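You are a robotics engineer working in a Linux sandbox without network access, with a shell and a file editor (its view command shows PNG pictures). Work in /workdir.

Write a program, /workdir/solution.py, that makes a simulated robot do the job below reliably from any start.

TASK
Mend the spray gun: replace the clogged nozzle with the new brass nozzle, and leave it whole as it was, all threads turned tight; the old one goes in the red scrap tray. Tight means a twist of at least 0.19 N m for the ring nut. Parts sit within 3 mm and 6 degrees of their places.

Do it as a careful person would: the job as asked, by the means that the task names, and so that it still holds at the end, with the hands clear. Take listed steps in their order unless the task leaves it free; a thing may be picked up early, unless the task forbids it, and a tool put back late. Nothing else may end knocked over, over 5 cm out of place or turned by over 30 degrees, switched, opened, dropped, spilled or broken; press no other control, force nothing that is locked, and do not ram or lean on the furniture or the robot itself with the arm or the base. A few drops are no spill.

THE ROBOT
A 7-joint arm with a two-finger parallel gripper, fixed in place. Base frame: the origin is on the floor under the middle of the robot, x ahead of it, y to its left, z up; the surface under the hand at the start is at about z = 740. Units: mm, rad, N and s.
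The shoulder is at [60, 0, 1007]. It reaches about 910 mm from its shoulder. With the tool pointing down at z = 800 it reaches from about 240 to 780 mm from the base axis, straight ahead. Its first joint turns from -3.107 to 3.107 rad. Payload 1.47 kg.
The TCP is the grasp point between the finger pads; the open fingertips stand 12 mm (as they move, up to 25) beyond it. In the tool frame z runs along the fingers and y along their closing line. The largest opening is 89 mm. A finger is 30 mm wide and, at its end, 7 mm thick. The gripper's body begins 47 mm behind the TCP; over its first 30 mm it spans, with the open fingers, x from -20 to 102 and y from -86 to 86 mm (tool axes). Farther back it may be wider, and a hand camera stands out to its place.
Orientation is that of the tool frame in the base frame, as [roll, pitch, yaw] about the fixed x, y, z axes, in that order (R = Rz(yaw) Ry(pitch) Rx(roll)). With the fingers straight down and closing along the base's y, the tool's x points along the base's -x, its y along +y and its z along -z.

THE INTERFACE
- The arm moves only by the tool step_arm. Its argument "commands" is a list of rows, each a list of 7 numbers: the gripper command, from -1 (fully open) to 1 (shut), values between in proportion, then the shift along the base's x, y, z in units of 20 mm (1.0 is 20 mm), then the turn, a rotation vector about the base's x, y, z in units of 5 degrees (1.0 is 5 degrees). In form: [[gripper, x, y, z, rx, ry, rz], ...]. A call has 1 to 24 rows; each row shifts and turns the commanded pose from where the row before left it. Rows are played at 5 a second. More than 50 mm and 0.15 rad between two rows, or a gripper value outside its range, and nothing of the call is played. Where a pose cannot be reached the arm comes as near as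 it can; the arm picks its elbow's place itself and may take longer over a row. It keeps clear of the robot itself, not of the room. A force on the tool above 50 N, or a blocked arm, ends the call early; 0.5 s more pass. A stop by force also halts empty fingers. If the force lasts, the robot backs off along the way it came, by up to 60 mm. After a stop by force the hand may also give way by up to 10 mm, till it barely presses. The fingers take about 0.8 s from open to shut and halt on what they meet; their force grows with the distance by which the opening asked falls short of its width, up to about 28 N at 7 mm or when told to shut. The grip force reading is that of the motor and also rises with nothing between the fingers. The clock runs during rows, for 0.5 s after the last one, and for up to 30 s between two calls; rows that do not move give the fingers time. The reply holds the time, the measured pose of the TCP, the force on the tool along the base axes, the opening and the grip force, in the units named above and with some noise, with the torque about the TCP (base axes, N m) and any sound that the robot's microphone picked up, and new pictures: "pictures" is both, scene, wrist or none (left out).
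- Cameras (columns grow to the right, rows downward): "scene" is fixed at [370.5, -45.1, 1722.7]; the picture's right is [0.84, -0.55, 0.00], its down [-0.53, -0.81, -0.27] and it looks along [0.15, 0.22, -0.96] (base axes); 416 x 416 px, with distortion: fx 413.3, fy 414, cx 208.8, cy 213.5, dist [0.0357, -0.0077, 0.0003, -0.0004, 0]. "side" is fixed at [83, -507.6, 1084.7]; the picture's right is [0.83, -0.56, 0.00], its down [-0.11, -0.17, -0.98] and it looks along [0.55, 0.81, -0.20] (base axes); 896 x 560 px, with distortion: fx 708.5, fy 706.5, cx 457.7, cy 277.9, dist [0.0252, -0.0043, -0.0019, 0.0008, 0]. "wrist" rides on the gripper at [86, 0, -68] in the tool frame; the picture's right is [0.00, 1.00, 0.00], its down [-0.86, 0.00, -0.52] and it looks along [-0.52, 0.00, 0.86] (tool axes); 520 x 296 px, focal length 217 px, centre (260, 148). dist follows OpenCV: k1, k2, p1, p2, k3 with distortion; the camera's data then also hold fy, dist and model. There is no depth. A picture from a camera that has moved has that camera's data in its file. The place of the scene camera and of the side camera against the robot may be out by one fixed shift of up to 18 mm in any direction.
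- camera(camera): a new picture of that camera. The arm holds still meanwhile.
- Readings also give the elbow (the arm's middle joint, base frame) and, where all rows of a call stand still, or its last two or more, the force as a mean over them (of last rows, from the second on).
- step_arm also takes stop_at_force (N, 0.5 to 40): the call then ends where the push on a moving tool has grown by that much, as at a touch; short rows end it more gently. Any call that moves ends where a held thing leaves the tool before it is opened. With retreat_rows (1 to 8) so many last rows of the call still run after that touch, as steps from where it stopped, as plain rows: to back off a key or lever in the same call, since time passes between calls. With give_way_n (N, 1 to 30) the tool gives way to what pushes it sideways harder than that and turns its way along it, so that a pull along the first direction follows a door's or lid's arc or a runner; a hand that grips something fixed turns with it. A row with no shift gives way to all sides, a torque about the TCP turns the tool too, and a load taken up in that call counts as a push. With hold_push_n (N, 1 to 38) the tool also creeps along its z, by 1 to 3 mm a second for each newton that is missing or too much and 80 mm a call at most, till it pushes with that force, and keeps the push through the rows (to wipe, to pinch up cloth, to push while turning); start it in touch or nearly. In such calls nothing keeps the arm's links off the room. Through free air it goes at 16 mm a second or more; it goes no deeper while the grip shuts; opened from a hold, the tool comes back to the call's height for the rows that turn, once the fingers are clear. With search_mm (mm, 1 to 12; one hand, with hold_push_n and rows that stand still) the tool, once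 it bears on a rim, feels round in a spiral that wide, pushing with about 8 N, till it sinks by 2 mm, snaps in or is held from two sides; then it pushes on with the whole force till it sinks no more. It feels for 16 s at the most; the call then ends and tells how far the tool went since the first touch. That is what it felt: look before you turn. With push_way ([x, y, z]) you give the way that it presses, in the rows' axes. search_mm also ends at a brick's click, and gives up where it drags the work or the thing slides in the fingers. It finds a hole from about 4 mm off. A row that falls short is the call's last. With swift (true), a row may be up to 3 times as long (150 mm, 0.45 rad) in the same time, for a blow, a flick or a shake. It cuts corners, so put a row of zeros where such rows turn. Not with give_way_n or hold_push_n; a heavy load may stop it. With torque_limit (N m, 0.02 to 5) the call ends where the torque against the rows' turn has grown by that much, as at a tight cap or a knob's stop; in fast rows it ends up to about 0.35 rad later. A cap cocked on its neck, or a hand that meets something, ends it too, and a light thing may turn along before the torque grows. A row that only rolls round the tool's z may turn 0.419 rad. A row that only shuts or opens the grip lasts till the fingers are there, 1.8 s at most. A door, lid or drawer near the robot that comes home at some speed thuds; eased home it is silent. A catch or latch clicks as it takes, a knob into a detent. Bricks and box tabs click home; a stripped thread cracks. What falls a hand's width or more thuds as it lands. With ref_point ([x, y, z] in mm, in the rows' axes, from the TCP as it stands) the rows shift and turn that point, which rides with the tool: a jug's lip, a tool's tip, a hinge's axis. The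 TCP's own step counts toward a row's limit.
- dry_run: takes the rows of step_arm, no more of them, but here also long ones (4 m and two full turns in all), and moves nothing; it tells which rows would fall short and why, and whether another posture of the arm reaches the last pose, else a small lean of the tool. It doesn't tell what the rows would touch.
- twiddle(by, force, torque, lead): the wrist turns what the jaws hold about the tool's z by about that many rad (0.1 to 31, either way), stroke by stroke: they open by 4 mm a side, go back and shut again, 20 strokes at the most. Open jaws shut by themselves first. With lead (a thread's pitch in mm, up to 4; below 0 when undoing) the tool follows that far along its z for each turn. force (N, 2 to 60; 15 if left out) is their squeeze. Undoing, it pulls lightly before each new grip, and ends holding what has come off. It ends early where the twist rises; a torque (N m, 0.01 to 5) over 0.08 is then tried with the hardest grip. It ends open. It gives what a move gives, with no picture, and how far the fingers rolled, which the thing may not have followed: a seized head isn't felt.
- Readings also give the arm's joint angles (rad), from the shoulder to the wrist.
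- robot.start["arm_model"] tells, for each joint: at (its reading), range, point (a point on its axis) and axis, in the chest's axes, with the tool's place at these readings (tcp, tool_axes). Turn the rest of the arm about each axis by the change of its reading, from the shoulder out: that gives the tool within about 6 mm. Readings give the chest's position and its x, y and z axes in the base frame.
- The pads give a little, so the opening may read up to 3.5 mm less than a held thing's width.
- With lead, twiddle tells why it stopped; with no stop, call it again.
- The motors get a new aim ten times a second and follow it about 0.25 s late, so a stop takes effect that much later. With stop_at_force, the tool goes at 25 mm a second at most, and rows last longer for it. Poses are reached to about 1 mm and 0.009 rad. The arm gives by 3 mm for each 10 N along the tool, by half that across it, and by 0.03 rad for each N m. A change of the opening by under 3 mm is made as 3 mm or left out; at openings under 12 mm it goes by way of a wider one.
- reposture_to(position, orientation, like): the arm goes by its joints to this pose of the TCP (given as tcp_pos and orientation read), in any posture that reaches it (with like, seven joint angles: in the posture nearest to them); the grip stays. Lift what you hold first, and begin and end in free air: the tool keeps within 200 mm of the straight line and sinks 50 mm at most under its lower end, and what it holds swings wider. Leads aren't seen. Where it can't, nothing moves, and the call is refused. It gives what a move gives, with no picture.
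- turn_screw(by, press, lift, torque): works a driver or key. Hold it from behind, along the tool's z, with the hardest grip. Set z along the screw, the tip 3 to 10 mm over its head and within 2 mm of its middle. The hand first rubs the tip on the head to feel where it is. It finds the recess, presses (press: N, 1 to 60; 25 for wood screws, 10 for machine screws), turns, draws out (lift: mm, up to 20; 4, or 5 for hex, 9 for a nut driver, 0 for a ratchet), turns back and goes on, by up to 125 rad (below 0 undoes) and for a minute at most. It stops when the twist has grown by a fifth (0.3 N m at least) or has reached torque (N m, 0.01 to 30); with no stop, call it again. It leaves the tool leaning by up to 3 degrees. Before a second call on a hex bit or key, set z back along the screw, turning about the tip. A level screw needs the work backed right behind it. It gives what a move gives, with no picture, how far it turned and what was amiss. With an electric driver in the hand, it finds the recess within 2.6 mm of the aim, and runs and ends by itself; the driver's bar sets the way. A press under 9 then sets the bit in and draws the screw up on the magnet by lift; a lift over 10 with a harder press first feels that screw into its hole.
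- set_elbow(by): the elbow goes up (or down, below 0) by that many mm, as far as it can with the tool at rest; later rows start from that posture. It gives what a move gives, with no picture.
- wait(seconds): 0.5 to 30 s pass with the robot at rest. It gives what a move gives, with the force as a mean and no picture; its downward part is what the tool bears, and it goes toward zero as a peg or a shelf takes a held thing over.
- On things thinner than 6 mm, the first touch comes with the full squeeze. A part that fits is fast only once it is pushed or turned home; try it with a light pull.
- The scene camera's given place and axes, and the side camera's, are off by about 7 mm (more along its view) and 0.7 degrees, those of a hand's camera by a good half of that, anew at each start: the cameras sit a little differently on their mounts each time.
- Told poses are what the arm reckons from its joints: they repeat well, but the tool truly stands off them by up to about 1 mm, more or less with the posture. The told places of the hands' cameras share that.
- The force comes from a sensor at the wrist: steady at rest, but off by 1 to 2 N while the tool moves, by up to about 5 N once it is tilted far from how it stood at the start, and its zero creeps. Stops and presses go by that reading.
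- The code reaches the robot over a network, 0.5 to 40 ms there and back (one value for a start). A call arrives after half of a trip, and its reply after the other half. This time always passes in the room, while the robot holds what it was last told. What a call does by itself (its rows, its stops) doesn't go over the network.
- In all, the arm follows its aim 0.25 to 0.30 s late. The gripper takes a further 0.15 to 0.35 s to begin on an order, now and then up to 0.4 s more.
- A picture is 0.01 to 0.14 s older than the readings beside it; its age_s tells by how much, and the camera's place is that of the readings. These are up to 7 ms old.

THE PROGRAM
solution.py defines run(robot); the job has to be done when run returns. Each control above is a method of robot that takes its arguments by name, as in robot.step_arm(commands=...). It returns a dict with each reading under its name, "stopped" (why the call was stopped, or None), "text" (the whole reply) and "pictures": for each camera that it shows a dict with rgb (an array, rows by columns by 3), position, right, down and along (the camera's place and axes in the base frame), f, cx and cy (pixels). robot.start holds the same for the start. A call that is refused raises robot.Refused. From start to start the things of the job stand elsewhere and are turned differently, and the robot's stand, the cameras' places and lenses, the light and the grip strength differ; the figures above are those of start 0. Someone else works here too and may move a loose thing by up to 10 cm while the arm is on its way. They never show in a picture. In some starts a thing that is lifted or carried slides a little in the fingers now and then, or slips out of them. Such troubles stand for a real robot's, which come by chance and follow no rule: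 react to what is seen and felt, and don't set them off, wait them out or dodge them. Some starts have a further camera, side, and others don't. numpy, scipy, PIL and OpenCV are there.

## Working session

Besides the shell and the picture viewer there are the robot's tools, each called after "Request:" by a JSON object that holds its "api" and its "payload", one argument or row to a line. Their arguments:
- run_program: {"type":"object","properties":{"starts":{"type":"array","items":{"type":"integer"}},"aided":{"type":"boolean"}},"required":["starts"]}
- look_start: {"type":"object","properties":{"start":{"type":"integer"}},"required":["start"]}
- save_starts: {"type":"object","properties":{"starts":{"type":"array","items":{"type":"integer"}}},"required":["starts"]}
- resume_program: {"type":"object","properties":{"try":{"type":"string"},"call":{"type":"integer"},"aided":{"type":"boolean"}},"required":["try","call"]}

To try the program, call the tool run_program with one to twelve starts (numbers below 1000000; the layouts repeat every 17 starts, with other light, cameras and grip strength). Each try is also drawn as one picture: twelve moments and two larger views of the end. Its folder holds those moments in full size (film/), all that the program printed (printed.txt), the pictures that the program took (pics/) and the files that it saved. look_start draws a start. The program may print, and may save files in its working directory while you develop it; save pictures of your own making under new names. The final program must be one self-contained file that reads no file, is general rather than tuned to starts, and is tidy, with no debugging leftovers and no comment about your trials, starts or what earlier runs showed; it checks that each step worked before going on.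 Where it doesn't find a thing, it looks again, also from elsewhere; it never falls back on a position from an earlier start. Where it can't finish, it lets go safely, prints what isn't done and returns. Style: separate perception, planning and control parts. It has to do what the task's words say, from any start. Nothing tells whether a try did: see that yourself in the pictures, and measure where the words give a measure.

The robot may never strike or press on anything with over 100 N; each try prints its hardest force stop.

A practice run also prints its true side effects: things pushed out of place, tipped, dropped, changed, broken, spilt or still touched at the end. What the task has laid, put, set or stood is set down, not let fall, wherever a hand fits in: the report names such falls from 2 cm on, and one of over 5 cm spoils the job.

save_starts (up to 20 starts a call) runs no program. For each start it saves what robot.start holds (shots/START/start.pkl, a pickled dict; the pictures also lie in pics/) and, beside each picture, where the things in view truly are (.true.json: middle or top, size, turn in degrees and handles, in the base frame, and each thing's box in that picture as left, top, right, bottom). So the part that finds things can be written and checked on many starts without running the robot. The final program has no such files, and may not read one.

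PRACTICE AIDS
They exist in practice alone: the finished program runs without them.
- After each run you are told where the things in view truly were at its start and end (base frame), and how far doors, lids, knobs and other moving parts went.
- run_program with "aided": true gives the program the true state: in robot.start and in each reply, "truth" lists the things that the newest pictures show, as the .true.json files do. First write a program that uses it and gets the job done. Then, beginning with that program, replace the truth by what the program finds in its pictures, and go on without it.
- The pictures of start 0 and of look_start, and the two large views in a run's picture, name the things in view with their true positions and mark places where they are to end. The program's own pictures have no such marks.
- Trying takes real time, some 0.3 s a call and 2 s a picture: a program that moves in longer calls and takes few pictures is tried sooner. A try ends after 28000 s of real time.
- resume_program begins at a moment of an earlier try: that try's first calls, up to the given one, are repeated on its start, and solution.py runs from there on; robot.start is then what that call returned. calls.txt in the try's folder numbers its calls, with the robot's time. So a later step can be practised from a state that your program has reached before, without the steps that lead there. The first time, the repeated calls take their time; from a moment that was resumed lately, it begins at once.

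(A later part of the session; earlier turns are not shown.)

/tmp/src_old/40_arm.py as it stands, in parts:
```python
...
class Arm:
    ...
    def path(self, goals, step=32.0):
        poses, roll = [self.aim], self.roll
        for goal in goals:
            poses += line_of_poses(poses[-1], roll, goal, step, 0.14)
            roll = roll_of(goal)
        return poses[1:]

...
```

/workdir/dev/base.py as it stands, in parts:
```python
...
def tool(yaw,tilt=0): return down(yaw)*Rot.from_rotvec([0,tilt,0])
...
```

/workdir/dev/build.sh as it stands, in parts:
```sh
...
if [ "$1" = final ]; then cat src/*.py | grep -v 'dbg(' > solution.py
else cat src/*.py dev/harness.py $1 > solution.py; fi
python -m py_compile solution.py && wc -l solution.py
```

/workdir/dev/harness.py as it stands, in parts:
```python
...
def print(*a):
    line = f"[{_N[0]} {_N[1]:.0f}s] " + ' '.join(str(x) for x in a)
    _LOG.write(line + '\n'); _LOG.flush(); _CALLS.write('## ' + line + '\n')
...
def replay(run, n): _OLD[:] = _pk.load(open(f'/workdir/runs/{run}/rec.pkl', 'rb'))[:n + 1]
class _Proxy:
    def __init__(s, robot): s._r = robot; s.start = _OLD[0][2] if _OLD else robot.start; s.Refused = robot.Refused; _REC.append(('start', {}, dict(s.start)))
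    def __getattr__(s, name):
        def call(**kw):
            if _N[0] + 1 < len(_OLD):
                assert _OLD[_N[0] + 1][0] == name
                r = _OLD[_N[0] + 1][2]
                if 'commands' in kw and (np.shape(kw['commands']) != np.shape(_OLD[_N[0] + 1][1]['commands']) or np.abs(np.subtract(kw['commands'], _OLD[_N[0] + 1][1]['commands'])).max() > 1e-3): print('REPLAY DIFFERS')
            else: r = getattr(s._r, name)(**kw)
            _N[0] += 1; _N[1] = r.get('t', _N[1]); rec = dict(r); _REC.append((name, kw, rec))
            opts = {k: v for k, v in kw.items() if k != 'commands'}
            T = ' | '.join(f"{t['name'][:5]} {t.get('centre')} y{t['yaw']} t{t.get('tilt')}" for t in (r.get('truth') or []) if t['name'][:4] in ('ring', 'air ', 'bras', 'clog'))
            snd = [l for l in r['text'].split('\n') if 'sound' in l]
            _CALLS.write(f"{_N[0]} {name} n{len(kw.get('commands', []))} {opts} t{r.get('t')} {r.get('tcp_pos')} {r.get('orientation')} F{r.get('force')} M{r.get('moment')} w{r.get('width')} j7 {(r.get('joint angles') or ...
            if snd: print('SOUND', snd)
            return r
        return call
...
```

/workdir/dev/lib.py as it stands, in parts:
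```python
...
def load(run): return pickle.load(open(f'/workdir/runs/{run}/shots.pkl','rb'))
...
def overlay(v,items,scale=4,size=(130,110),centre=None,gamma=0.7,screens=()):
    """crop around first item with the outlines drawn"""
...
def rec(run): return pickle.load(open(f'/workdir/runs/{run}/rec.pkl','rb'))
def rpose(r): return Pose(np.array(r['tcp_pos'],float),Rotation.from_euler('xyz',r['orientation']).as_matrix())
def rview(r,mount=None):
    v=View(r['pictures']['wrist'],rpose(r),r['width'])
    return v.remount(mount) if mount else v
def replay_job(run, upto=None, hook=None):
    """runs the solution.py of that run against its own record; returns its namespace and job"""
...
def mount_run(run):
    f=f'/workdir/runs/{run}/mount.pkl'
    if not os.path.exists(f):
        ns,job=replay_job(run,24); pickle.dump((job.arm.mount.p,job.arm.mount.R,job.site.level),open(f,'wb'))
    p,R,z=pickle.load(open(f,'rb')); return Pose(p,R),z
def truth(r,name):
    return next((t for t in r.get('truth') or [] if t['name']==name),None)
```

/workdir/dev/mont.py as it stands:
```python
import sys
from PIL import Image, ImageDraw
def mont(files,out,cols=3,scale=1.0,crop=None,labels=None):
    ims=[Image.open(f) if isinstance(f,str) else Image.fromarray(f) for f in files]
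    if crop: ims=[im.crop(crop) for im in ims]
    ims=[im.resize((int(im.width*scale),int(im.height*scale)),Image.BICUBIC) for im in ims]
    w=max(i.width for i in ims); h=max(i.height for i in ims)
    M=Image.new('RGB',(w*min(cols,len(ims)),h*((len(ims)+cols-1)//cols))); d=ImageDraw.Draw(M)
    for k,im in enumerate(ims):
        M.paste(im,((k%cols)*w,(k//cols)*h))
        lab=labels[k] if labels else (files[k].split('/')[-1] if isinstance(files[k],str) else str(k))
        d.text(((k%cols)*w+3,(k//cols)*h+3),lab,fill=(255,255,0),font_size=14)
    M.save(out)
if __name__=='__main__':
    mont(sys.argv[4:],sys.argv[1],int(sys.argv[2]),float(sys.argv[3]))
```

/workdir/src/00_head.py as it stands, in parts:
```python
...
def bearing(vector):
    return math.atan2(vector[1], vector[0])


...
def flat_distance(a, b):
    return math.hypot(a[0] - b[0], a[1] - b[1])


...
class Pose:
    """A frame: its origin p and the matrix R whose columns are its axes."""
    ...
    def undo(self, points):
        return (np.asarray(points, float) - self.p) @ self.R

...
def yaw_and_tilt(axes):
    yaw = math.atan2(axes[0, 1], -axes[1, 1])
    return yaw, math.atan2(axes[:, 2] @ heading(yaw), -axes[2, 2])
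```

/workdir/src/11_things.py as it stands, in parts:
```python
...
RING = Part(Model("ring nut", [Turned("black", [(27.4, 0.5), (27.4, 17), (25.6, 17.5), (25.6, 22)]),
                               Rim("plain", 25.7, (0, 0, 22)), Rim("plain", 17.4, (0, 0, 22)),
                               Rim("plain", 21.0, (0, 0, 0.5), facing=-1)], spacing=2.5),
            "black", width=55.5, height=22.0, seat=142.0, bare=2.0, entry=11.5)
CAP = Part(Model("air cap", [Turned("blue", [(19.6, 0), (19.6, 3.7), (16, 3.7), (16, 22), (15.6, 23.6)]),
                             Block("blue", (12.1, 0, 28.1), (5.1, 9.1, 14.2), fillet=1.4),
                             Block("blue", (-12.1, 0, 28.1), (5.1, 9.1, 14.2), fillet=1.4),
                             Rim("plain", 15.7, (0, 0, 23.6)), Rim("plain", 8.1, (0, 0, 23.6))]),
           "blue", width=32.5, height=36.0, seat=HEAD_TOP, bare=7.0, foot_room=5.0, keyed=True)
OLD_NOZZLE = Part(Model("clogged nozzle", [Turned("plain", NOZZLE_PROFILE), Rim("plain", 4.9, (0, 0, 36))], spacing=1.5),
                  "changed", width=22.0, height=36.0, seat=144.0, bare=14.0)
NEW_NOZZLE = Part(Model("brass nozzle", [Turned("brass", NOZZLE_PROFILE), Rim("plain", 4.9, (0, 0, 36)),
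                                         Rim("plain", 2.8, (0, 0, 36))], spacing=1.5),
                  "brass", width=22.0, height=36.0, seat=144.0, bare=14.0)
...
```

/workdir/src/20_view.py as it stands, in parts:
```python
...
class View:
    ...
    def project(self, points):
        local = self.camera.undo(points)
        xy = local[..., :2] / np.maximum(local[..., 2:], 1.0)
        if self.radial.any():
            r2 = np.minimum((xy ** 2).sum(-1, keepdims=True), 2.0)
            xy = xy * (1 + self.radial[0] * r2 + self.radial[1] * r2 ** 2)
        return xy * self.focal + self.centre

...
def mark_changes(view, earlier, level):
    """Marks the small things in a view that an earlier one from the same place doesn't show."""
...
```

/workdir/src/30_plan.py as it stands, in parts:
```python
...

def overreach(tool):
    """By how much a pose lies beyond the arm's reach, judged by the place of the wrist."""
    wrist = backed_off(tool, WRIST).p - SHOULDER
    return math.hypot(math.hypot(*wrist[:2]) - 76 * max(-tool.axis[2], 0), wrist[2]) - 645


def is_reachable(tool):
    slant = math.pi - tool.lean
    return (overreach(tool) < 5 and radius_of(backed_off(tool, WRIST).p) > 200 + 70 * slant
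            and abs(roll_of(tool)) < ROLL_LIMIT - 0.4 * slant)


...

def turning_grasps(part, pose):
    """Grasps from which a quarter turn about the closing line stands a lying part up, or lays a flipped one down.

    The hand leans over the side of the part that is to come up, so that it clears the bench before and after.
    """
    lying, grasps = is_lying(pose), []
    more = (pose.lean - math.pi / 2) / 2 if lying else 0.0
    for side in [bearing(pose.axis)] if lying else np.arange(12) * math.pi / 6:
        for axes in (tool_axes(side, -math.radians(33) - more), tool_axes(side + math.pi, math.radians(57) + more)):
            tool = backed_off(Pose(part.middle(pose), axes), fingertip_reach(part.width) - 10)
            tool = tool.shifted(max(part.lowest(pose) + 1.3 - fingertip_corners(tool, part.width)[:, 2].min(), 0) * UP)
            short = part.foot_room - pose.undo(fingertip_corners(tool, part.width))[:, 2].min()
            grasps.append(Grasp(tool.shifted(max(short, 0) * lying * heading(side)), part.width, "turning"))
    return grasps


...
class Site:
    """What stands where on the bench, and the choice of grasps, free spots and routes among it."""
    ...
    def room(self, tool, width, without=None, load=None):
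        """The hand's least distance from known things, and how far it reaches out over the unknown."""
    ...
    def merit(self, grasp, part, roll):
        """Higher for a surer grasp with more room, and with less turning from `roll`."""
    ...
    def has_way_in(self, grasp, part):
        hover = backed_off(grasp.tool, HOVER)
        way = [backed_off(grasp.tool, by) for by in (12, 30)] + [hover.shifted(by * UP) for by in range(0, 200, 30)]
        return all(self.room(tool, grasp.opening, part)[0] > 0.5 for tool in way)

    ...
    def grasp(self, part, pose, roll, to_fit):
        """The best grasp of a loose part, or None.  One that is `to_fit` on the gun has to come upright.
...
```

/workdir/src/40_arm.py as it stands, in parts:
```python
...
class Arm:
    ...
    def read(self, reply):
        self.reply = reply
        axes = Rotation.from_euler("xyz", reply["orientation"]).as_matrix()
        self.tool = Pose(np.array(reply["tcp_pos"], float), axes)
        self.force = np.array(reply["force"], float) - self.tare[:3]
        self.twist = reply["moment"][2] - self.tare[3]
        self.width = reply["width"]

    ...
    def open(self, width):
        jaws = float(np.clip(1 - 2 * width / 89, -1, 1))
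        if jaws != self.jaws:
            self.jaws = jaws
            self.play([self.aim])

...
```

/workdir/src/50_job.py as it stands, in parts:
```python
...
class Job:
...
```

```bash
cd /workdir; cat > dev/t_hold.py <<'E'
exec(open('/workdir/dev/lib.py').read())
run,name,lo,hi=sys.argv[1],sys.argv[2],int(sys.argv[3]),int(sys.argv[4])
R=rec(run)
for k in range(lo,hi+1):
    nm,kw,r=R[k]; t=truth(r,name); P=rpose(r); y,tl=yaw_and_tilt(P.R)
    print(k,len(kw.get('commands',[])),r['tcp_pos'],f'y{math.degrees(y):.0f} t{math.degrees(tl):.0f}','w',r['width'],r['finger_force'],'F',r['force'],t and (t['centre'],t['yaw'],t['tilt'],np.round(P.undo(t['centre']),0).tolist()),(r['stopped'] or '')[15:45])
E
grep -h "pick\|set down" runs/017_start13/log.txt | sed -n 3,12p | cut -c1-140; python dev/t_hold.py 017_start13 'brass nozzle' 106 111; python dev/t_hold.py 017_start13 'brass nozzle' 123 127;  python dev/t_hold.py 017_start13 'brass nozzle' 135 140; echo; python dev/t_hold.py 017_start15 'brass nozzle' 139 143; python dev/t_hold.py 017_start18 'brass nozzle' 116 120
```

```text
[121 223s] pick moving brass nozzle [-0.1 -0.4  0. ] 0.69 0.6 0 36.0 [65.1  0. ]
[133 246s] pick turning brass nozzle [-0.1  0.8  0. ] 0.56 -1.77 -34 36.0 [10.7  0. ]
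[139 261s] set down brass nozzle True [-0.4 -0.2  2. ] -1.39 58
[147 274s] pick axial brass nozzle [-0.4 -0.   0. ] 0.68 0.24 0 36.0 [60.3  0. ]
[164 307s] pick axial air cap [0.  0.1 0. ] 0.63 -0.22 0 46.5 [27.1  0. ]
[181 337s] pick axial ring nut [-0.4  0.1  0. ] 0.57 0.29 0 69.5 [16.8  0. ]
106 1 [538.3, 406.4, 803.3] y25 t-0 w 35.5 0.0 F [0.4, 0.3, 0.2] ([539.0, 408.0, 751.0], 115.0, 90, [2.0, -1.0, 52.0]) 
107 13 [538.3, 406.7, 766.5] y25 t-0 w 35.5 0.2 F [0.4, 0.7, 0.2] ([539.0, 408.0, 751.0], 115.0, 90, [1.0, -1.0, 15.0]) 
108 1 [538.2, 406.4, 766.2] y25 t-0 w 21.6 28.1 F [0.3, 0.1, 0.2] ([540.0, 407.0, 751.0], 115.0, 90, [2.0, 0.0, 15.0]) 
109 4 [538.1, 405.9, 816.6] y25 t-0 w 21.6 28.3 F [0.3, 0.3, -0.6] ([539.0, 406.0, 801.0], 115.0, 90, [1.0, 0.0, 16.0]) 
110 10 [464.0, 477.8, 816.6] y71 t-0 w 0.0 22.8 F [0.3, -0.1, -0.1] ([426.0, 453.0, 751.0], 1.0, 90, [-35.0, -28.0, 66.0]) 8: the held thing left the too
111 1 [463.7, 478.1, 816.8] y71 t-0 w 36.0 0.0 F [0.3, 0.2, -0.2] ([388.0, 452.0, 751.0], -179.0, 90, [-49.0, -63.0, 66.0]) 
123 13 [387.7, 449.9, 766.8] y89 t0 w 36.0 0.0 F [0.1, 0.2, 0.1] ([388.0, 452.0, 751.0], -179.0, 90, [2.0, 0.0, 16.0]) 
124 1 [387.8, 450.2, 767.1] y89 t0 w 21.6 28.1 F [0.5, 0.4, 0.4] ([388.0, 452.0, 751.0], 178.0, 90, [2.0, 0.0, 16.0]) 
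125 4 [387.1, 450.7, 817.0] y89 t0 w 21.6 28.1 F [-0.2, 0.2, -0.7] ([388.0, 452.0, 801.0], 178.0, 90, [1.0, 1.0, 16.0]) 
126 6 [439.8, 475.2, 796.6] y119 t0 w 0.0 22.7 F [0.1, 0.1, 0.0] ([450.0, 504.0, 751.0], -140.0, 90, [20.0, 23.0, 46.0]) 6: the held thing left the too
127 1 [439.8, 475.2, 796.6] y119 t0 w 36.0 0.1 F [0.1, 0.2, 0.1] ([454.0, 507.0, 751.0], -140.0, 90, [21.0, 28.0, 46.0]) 
135 12 [459.9, 498.1, 770.7] y-50 t-34 w 36.0 0.0 F [0.3, 0.3, -0.1] ([454.0, 507.0, 751.0], -140.0, 90, [2.0, -1.0, 22.0]) 
136 1 [460.0, 498.1, 770.8] y-50 t-34 w 21.6 27.9 F [0.2, 0.5, 0.2] ([453.0, 507.0, 751.0], -140.0, 90, [2.0, -0.0, 23.0]) 
137 4 [478.1, 477.2, 811.3] y-50 t-34 w 21.6 27.6 F [0.1, 0.6, -1.0] ([471.0, 486.0, 792.0], -140.0, 90, [1.0, -0.0, 22.0]) 
138 24 [461.8, -5.2, 797.1] y-80 t58 w 21.6 28.1 F [0.5, 0.2, -0.7] ([466.0, -25.0, 786.0], 109.0, 2, [1.0, -1.0, 23.0]) 
139 13 [461.0, -5.2, 769.6] y-80 t58 w 21.6 28.0 F [0.2, 0.1, 0.1] ([465.0, -25.0, 758.0], 109.0, 2, [1.0, -0.0, 23.0]) 12: the force on the tool chan
140 1 [461.0, -5.3, 769.6] y-80 t58 w 36.0 0.0 F [0.3, -0.4, -0.2] ([465.0, -26.0, 758.0], 109.0, 0, [2.0, -0.0, 24.0]) 

139 1 [444.5, 178.0, 800.7] y80 t-32 w 35.6 0.1 F [-0.1, 0.1, 0.0] ([439.0, 150.0, 751.0], -10.0, 90, [2.0, -1.0, 57.0]) 
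140 13 [440.5, 158.4, 770.8] y80 t-32 w 35.6 0.1 F [-0.1, 0.2, 0.0] ([439.0, 150.0, 751.0], -10.0, 90, [3.0, -0.0, 21.0]) 
141 1 [440.6, 158.4, 770.8] y80 t-32 w 21.9 26.9 F [0.1, 0.2, 0.4] ([439.0, 150.0, 751.0], -9.0, 90, [3.0, -0.0, 21.0]) 
142 4 [445.3, 185.0, 813.5] y80 t-32 w 0.0 21.7 F [0.0, 0.3, 0.1] ([442.0, 164.0, 751.0], -12.0, 90, [15.0, -0.0, 64.0]) 4: the held thing left the too
143 1 [445.3, 185.0, 813.3] y80 t-32 w 35.9 0.0 F [-0.1, 0.3, -0.1] ([442.0, 164.0, 751.0], -12.0, 90, [15.0, -0.0, 64.0]) 
116 13 [563.2, -352.1, 766.1] y-83 t-0 w 35.9 0.0 F [0.4, -0.1, 0.1] ([562.0, -344.0, 751.0], -173.0, 90, [-8.0, 0.0, 15.0]) 
117 1 [563.1, -352.1, 766.1] y-83 t-0 w 21.6 28.6 F [0.0, 0.2, 0.2] ([562.0, -344.0, 751.0], -173.0, 90, [-8.0, 0.0, 15.0]) 
118 4 [563.4, -351.8, 816.1] y-83 t-0 w 21.6 28.0 F [0.0, 0.1, -0.5] ([563.0, -343.0, 801.0], -173.0, 90, [-9.0, -1.0, 15.0]) 
119 9 [429.5, -225.7, 816.2] y-110 t-0 w 0.0 22.8 F [-0.1, 0.3, -0.1] ([503.0, -210.0, 751.0], -4.0, 90, [-39.0, -64.0, 65.0]) 8: the held thing left the too
120 1 [429.6, -225.7, 816.4] y-110 t-0 w 35.9 0.0 F [0.2, 0.1, 0.3] ([504.0, -210.0, 751.0], -4.0, 90, [-40.0, -65.0, 66.0]) 
```

```bash
cd /workdir; cat > dev/t_slips.py <<'E'
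exec(open('/workdir/dev/lib.py').read())
for run in sorted(os.path.basename(p) for a in sys.argv[1:] for p in glob.glob(f'/workdir/runs/{a}_*')):
    R=rec(run); out=[]; cur=None
    for k,(nm,kw,r) in enumerate(R):
        if 'width' not in r: continue
        P=rpose(r); held=r['finger_force']>8 and r['width']>10
        if cur is None and held:
            ts=[t for t in r.get('truth') or [] if t['name'][:4] in('ring','air ','bras','clog')]
            ts=[t for t in ts if abs(r['width']-{'ring':55,'air ':32.5}.get(t['name'][:4],22))<4 or r['width']>34 and r['width']<38]
            if ts:
                t=min(ts,key=lambda t:np.linalg.norm(P.p-t['centre'])); cur=[t['name'],P.undo(t['centre']),P.p.copy(),t['tilt'],0,r['t'],0]
        elif cur:
            t=truth(r,cur[0]); moved=np.linalg.norm(P.p-cur[2])
            if held and t: cur[4]=max(cur[4],np.linalg.norm(P.undo(t['centre'])-cur[1])); cur[6]=max(cur[6],moved)
            if not held:
                own=kw['commands'][-1][0]<1 or any(c[0]<1 for c in kw['commands'])
                if moved>12 or cur[6]>12 or not own: out.append(cur[0][0]+('L' if 45<cur[3]<135 else '')+(f'~{cur[4]:.0f}' if cur[4]>3.5 else '')+('' if own else f'!({moved:.0f}mm)'))
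                cur=None
    print(run,*out)
E
python dev/t_slips.py 015 016 017
```

```text
015_start0 r a~14 c b a r!(50mm) r~4
015_start1 r a c b a r
015_start5 r a c bL bL!(50mm) bL b a r
016_start2 r a c b a r!(237mm) r
016_start3 r a~4 c b a r
016_start4 r a c b a r
016_start6 r a c b a r
016_start7 r a c!(21mm) c b a r
016_start8 r a c b a r
017_start10 r a c b a aL aL aL aL a r rL r
017_start11 r a a c bL bL bL b a r
017_start12 r a a c
017_start13 r a c bL!(115mm) bL!(65mm) bL b a~8 r
017_start14 r a c b
017_start15 r a c b bL bL!(51mm) bL b a r
017_start16 r a c cL b b bL bL b a r rL r
017_start17 r a c b a r
017_start18 r a c b bL!(191mm) bL b a r
017_start19 r a c cL!(49mm)
017_start20 r a c!(24mm) c
017_start9 r a c bL bL bL b a aL aL a r
```

```bash
cd /workdir; grep -A12 "DROP clogged" runs/017_start12/log.txt | cut -c1-200; grep -A8 "DROP clogged" runs/017_start20/log.txt | cut -c1-200; cat > /tmp/a.py <<'E'
exec(open('/workdir/dev/lib.py').read())
ims=[]
for run,k0 in (('017_start12',107),('017_start20',105),('017_start16',97)):
    R=rec(run); mount,level=mount_run(run)
    ks=[k for k,(n,kw,r) in enumerate(R) if 'wrist' in (r.get('pictures') or {}) and k>0]
    first=[rview(R[k][2],mount) for k in ks[1:6]]; new=[k for k in ks if k>k0]
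    for i in (2,3):
        v=mark_changes(rview(R[new[i]][2],mount),first[i],level)
        ims+= [v.rgb.astype(np.uint8), np.dstack([(v.colours.changed*255).astype(np.uint8)]*3)]
    ims+=[rview(R[k][2],mount).rgb.astype(np.uint8) for k in new[5:7]]
mont(ims,'/tmp/m.png',3,0.9)
E
python /tmp/a.py
```

```text
[106 219s] DROP clogged nozzle [534.4 -61.7 860.5] -> ([540.0, -46.0, 755.0], -7.0, 90)
[107 220s] the clogged nozzle has slipped out; putting that right
[123 255s] examine clogged nozzle [544.  -11.  739.9] [array([544. , -11. , 739.9]), array([544. , -11. , 743.4])] 0.21
[123 255s] located clogged nozzle [542.9  -9.9 744.2] 89.9 88
[126 260s] pick moving clogged nozzle [ 0.9 -1.2  0. ] 0.19 -0.01 0 50.0 [3. 0.]
[129 263s] the fingers met something on the way to the clogged nozzle; putting that right
[144 297s] examine clogged nozzle [757.  304.  739.9] [array([757. , 304. , 739.9])] None
[148 307s] examine clogged nozzle [547.   -8.  739.9] [array([547. ,  -8. , 739.9]), array([547. ,  -8. , 743.4])] 0.21
[148 307s] located clogged nozzle [542.7 -14.3 747.7] 90.0 -90
[150 312s] pick moving clogged nozzle [0.1 0.5 0. ] 0.17 0.02 0 50.0 [1.5 0. ]
[153 316s] the fingers met something on the way to the clogged nozzle; putting that right
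[168 348s] examine clogged nozzle [739.  274.  739.9] [array([739. , 274. , 739.9])] None
[172 357s] examine clogged nozzle [706.  124.  739.9] [array([706. , 124. , 739.9])] None
[104 199s] DROP clogged nozzle [ 595.2 -130.   915.9] -> ([602.0, -145.0, 762.0], -104.0, 0)
[105 200s] the clogged nozzle has slipped out; putting that right
[120 232s] examine clogged nozzle [ 601.  -107.   740.2] [array([ 601. , -107. ,  740.2]), array([ 601. , -107. ,  743.7])] None
[124 243s] examine clogged nozzle [583.  385.  740.2] [array([583. , 385. , 762.7]), array([583. , 385. , 740.2])] None
[128 253s] examine clogged nozzle [ 643.  -143.   740.2] [array([ 643. , -143. ,  763.7]), array([ 643. , -143. ,  740.2])] None
[132 263s] examine clogged nozzle [352.  145.  740.2] [array([352. , 145. , 740.2])] None
[147 295s] examine clogged nozzle [ 601.  -107.   740.2] [array([ 601. , -107. ,  740.2]), array([ 601. , -107. ,  743.7])] None
[151 305s] examine clogged nozzle [742.  193.  740.2] [array([742. , 193. , 740.2])] None
[155 315s] examine clogged nozzle [352.  145.  740.2] [array([352. , 145. , 740.2])] None
```

View /tmp/m.png

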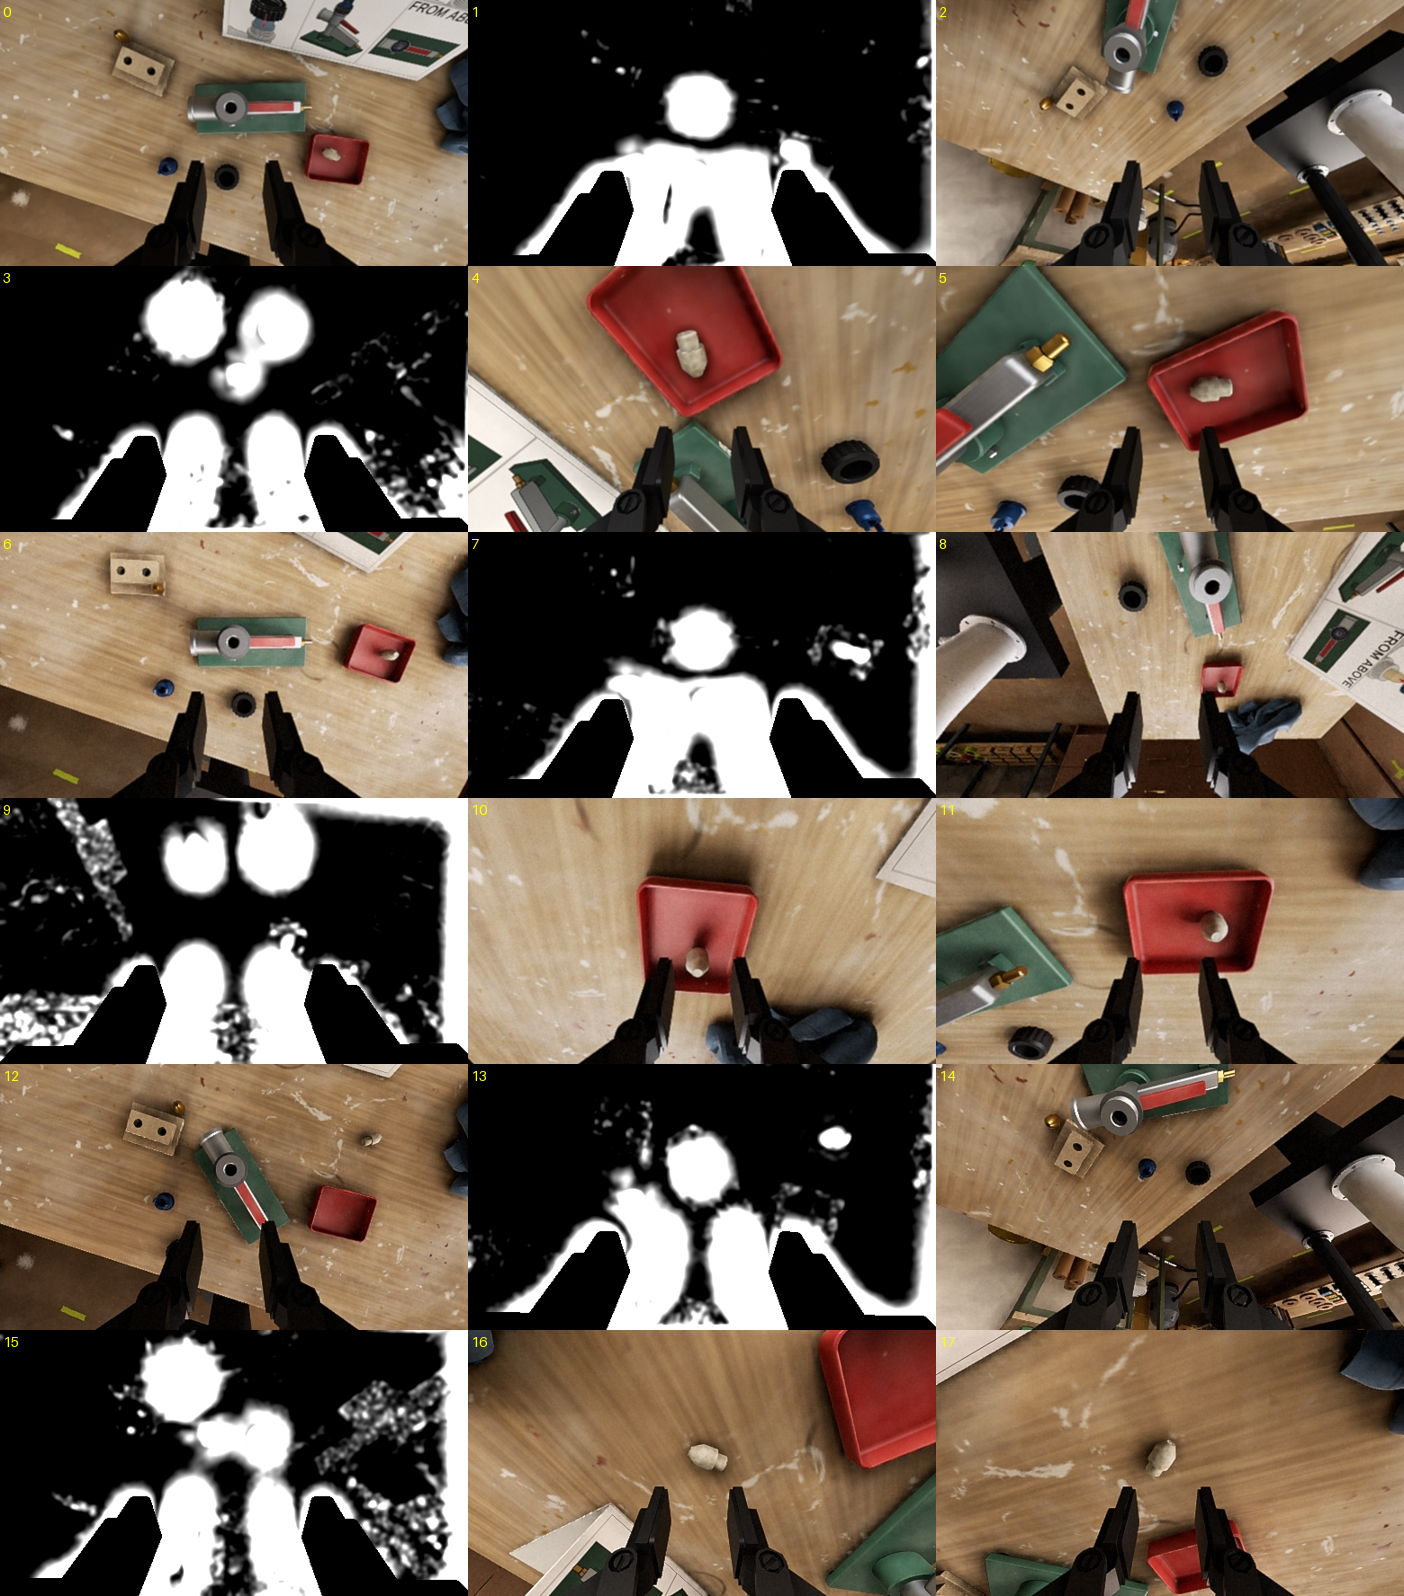

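```bash
cd /workdir; grep -E "pick|set down|located" runs/017_start10/log.txt | sed -n 7,22p | cut -c1-140; cat > /tmp/a.py <<'E'
exec(open('/workdir/dev/lib.py').read())
ns,job=replay_job('017_start10',161)
site=job.site; CAPo=ns['CAP']; pose=site.loose[CAPo]
print(pose.p,math.degrees(pose.lean),math.degrees(bearing(pose.axis)),job.arm.roll, site.gun.p)
for g in ns['turning_grasps'](CAPo,pose):
    print(g.tool.p,np.degrees(yaw_and_tilt(g.tool.R)),ns['roll_of'](g.tool),ns['is_reachable'](g.tool),ns['overreach'](g.tool),site.room(g.tool,g.opening,CAPo),site.merit(g,CAPo,job.arm.roll),site.has_way_in(g,CAPo))
g=site.grasp(CAPo,pose,job.arm.roll,True); print(g.kind,site.merit(g,CAPo,job.arm.roll))
ims=[]
for run in ('016_start2','016_start8','017_start16'):
    R=rec(run); mount,level=mount_run(run)
    for k,(n,kw,r) in enumerate(R):
        t=truth(r,'clogged nozzle')
        if t and 'wrist' in (r.get('pictures') or {}) and k>88 and flat_distance(r['tcp_pos'],t['centre'])<25 and len(ims)<12:
            v=rview(r,mount); c=v.project(np.array(t['centre'])); d=np.linalg.norm(v.camera.p-t['centre'])
            ims.append(overlay(v,[],scale=d/35,size=(300/(d/35),300/(d/35)),centre=c)[:299,:299])
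mont(ims,'/tmp/m.png',4,1)
E
python /tmp/a.py
```

```text
[146 281s] located air cap [633.4 211.5 757.4] 100.3 -3
[148 285s] pick moving air cap [0.1 0.2 0. ] 0.61 -0.4 0 46.5 [70.5  0. ]
[154 296s] set down air cap True [0.7 0.3 0.5] -0.95 0
[160 305s] located air cap [615.8 226.5 757.6] 100.2 -33
[162 312s] pick moving air cap [-0.3 -0.1  0. ] 0.72 2.19 0 46.5 [25.7  0. ]
[168 323s] set down air cap True [ 0.3 -0.2  0.2] 2.19 0
[174 333s] located air cap [615.6 225.9 757.4] 100.9 -33
[176 338s] pick moving air cap [ 0.5 -0.1  0. ] 0.63 -0.96 0 46.5 [58.2  0. ]
[182 350s] set down air cap True [0.2 0.4 0.2] -1.48 0
[188 359s] located air cap [615.7 226.2 757.7] 100.4 -64
[190 367s] pick turning air cap [ 0.1 -0.7  0. ] 0.6 1.68 62 46.5 [21.4  0. ]
[196 381s] set down air cap True [ 1.2  0.4 -0.1] 1.76 -38
[202 391s] located air cap [641.1 151.2 758. ] 0.5 -41
[204 397s] pick axial air cap [-0.3  0.6  0. ] 0.6 -0.6 0 46.5 [66.2  0. ]
[221 431s] pick turning ring nut [2.3 4.4 0. ] 0.3 0.87 -33 69.5 [16.  0.]
[227 446s] set down ring nut True [1.1 0.4 5.6] 1.22 57
ended 'wrist'Traceback (most recent call last):
  File "/tmp/a.py", line 3, in <module>
    site=job.site; CAPo=ns['CAP']; pose=site.loose[CAPo]
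                                        ~~~~~~~~~~^^^^^^
KeyError: Part(model=Model(name='air cap', solids=[<old.Turned object at 0x7fb57b83a520>, <old.Block object at 0x7fb57b846190>, <old.Block object at 0x7fb57b845390>, <old.Rim object at 0x7fb57ba19bf0>, <old.Rim object at 0x7fb57ba197b0>], spacing=2.0), colour='blue', width=32.5, height=36.0, seat=156.0, bare=7.0, foot_room=5.0, entry=0.0, keyed=True)
```

View /tmp/m.png

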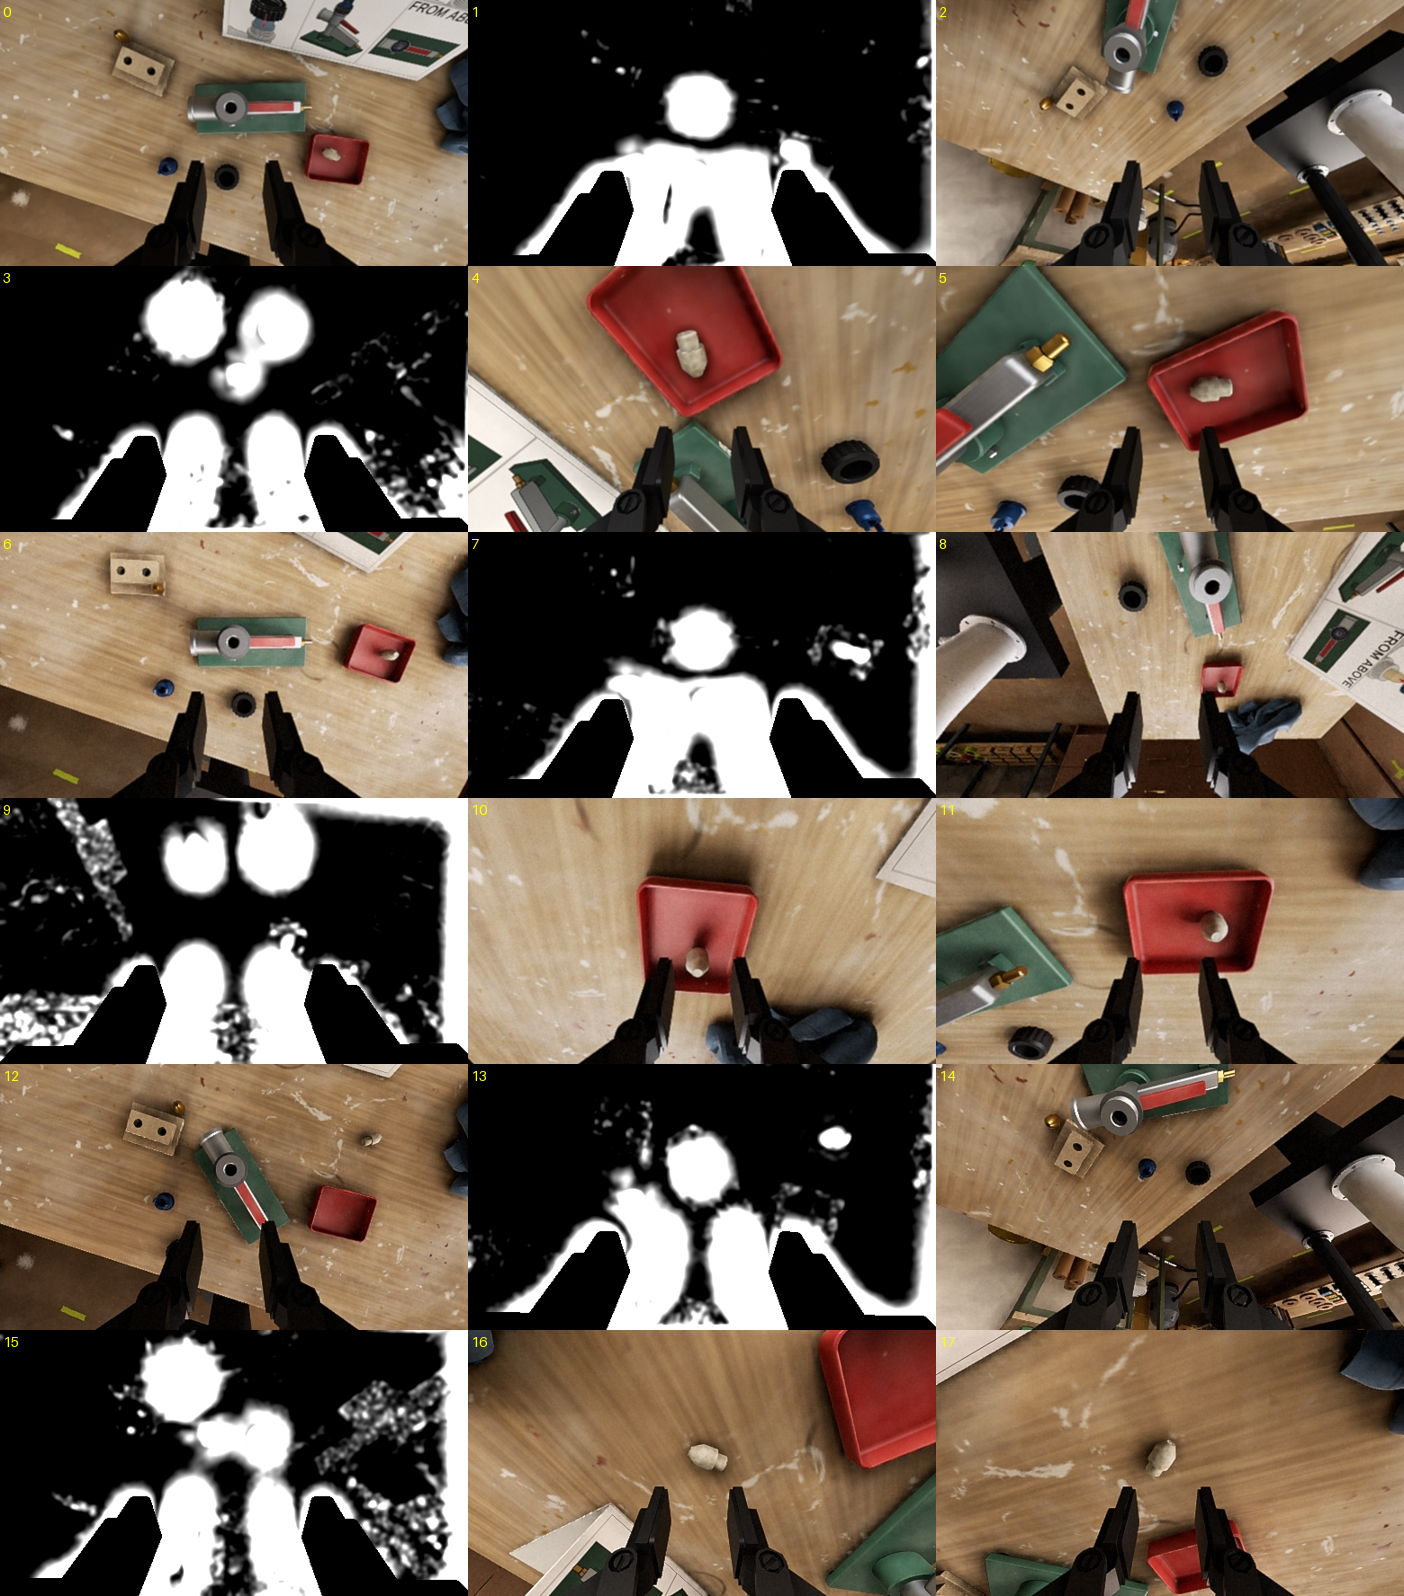

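```bash
cd /workdir; python - <<'E'
s=open('dev/harness.py').read()
s=s.replace("rec = dict(r); _REC.append((name, kw, rec))","rec = dict(r); rec['snap'] = _snap(); _REC.append((name, kw, rec))")
s=s.replace("class _Proxy:","""_JOB = []; _jinit = Job.__init__
def _ji(self, robot): _JOB[:] = [self]; _jinit(self, robot)
Job.__init__ = _ji
def _snap():
    j = _JOB[0]; s = j.site; P = lambda q: q and (q.p, q.R)
    return dict(gun=P(s.gun), tray=P(s.tray), board=P(s.board), loose={k.name: P(v) for k, v in s.loose.items()}, mounted=[k.name for k in s.mounted], failed=[P(q) for q in s.failed],
                level=s.level, mount=P(j.arm.mount), top=s.bench.top, wood=s.bench.wood, top_depth=s.bench.top_depth, open_depth=s.open_depth, load=j.load and (j.load.part.name, P(j.load.pose), j.load.grasp.width, j.load.grasp.kind))
class _Proxy:""")
open('dev/harness.py','w').write(s)
open('dev/lib.py','a').write('''
PARTS={p.name:p for p in (RING,CAP,OLD_NOZZLE,NEW_NOZZLE)}
def site_at(R,k):
    d=R[k][2]['snap']; P=lambda q:q and Pose(*q); s=Site(); b=s.bench
    s.gun,s.tray,s.board=P(d['gun']),P(d['tray']),P(d['board']); s.loose={PARTS[n]:P(q) for n,q in d['loose'].items()}
    s.mounted=[PARTS[n] for n in d['mounted']]; s.failed=[P(q) for q in d['failed']]; b.level,b.top,b.wood,b.top_depth,s.open_depth=d['level'],d['top'],d['wood'],d['top_depth'],d['open_depth']
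    s.mount=P(d['mount']); return s
def pics(R,lo=1,hi=9999): return [k for k,(n,kw,r) in enumerate(R) if lo<=k<=hi and 'wrist' in (r.get('pictures') or {})]
''')
E
cat > /tmp/a.py <<'E'
exec(open('/workdir/dev/lib.py').read())
ims=[]
for run in ('016_start2','016_start8','017_start16'):
    R=rec(run); mount,level=mount_run(run)
    for k,(n,kw,r) in enumerate(R):
        t=truth(r,'clogged nozzle')
        if t and 'wrist' in (r.get('pictures') or {}) and k>88 and flat_distance(r['tcp_pos'],t['centre'])<25 and len(ims)<12:
            v=rview(r,mount); c=v.project(np.array(t['centre'])); d=np.linalg.norm(v.camera.p-t['centre'])
            ims.append(overlay(v,[],scale=d/35,size=(300/(d/35),300/(d/35)),centre=c)[:299,:299])
mont(ims,'/tmp/m.png',4,1)
E
python /tmp/a.py
```

```text
(no output)
```

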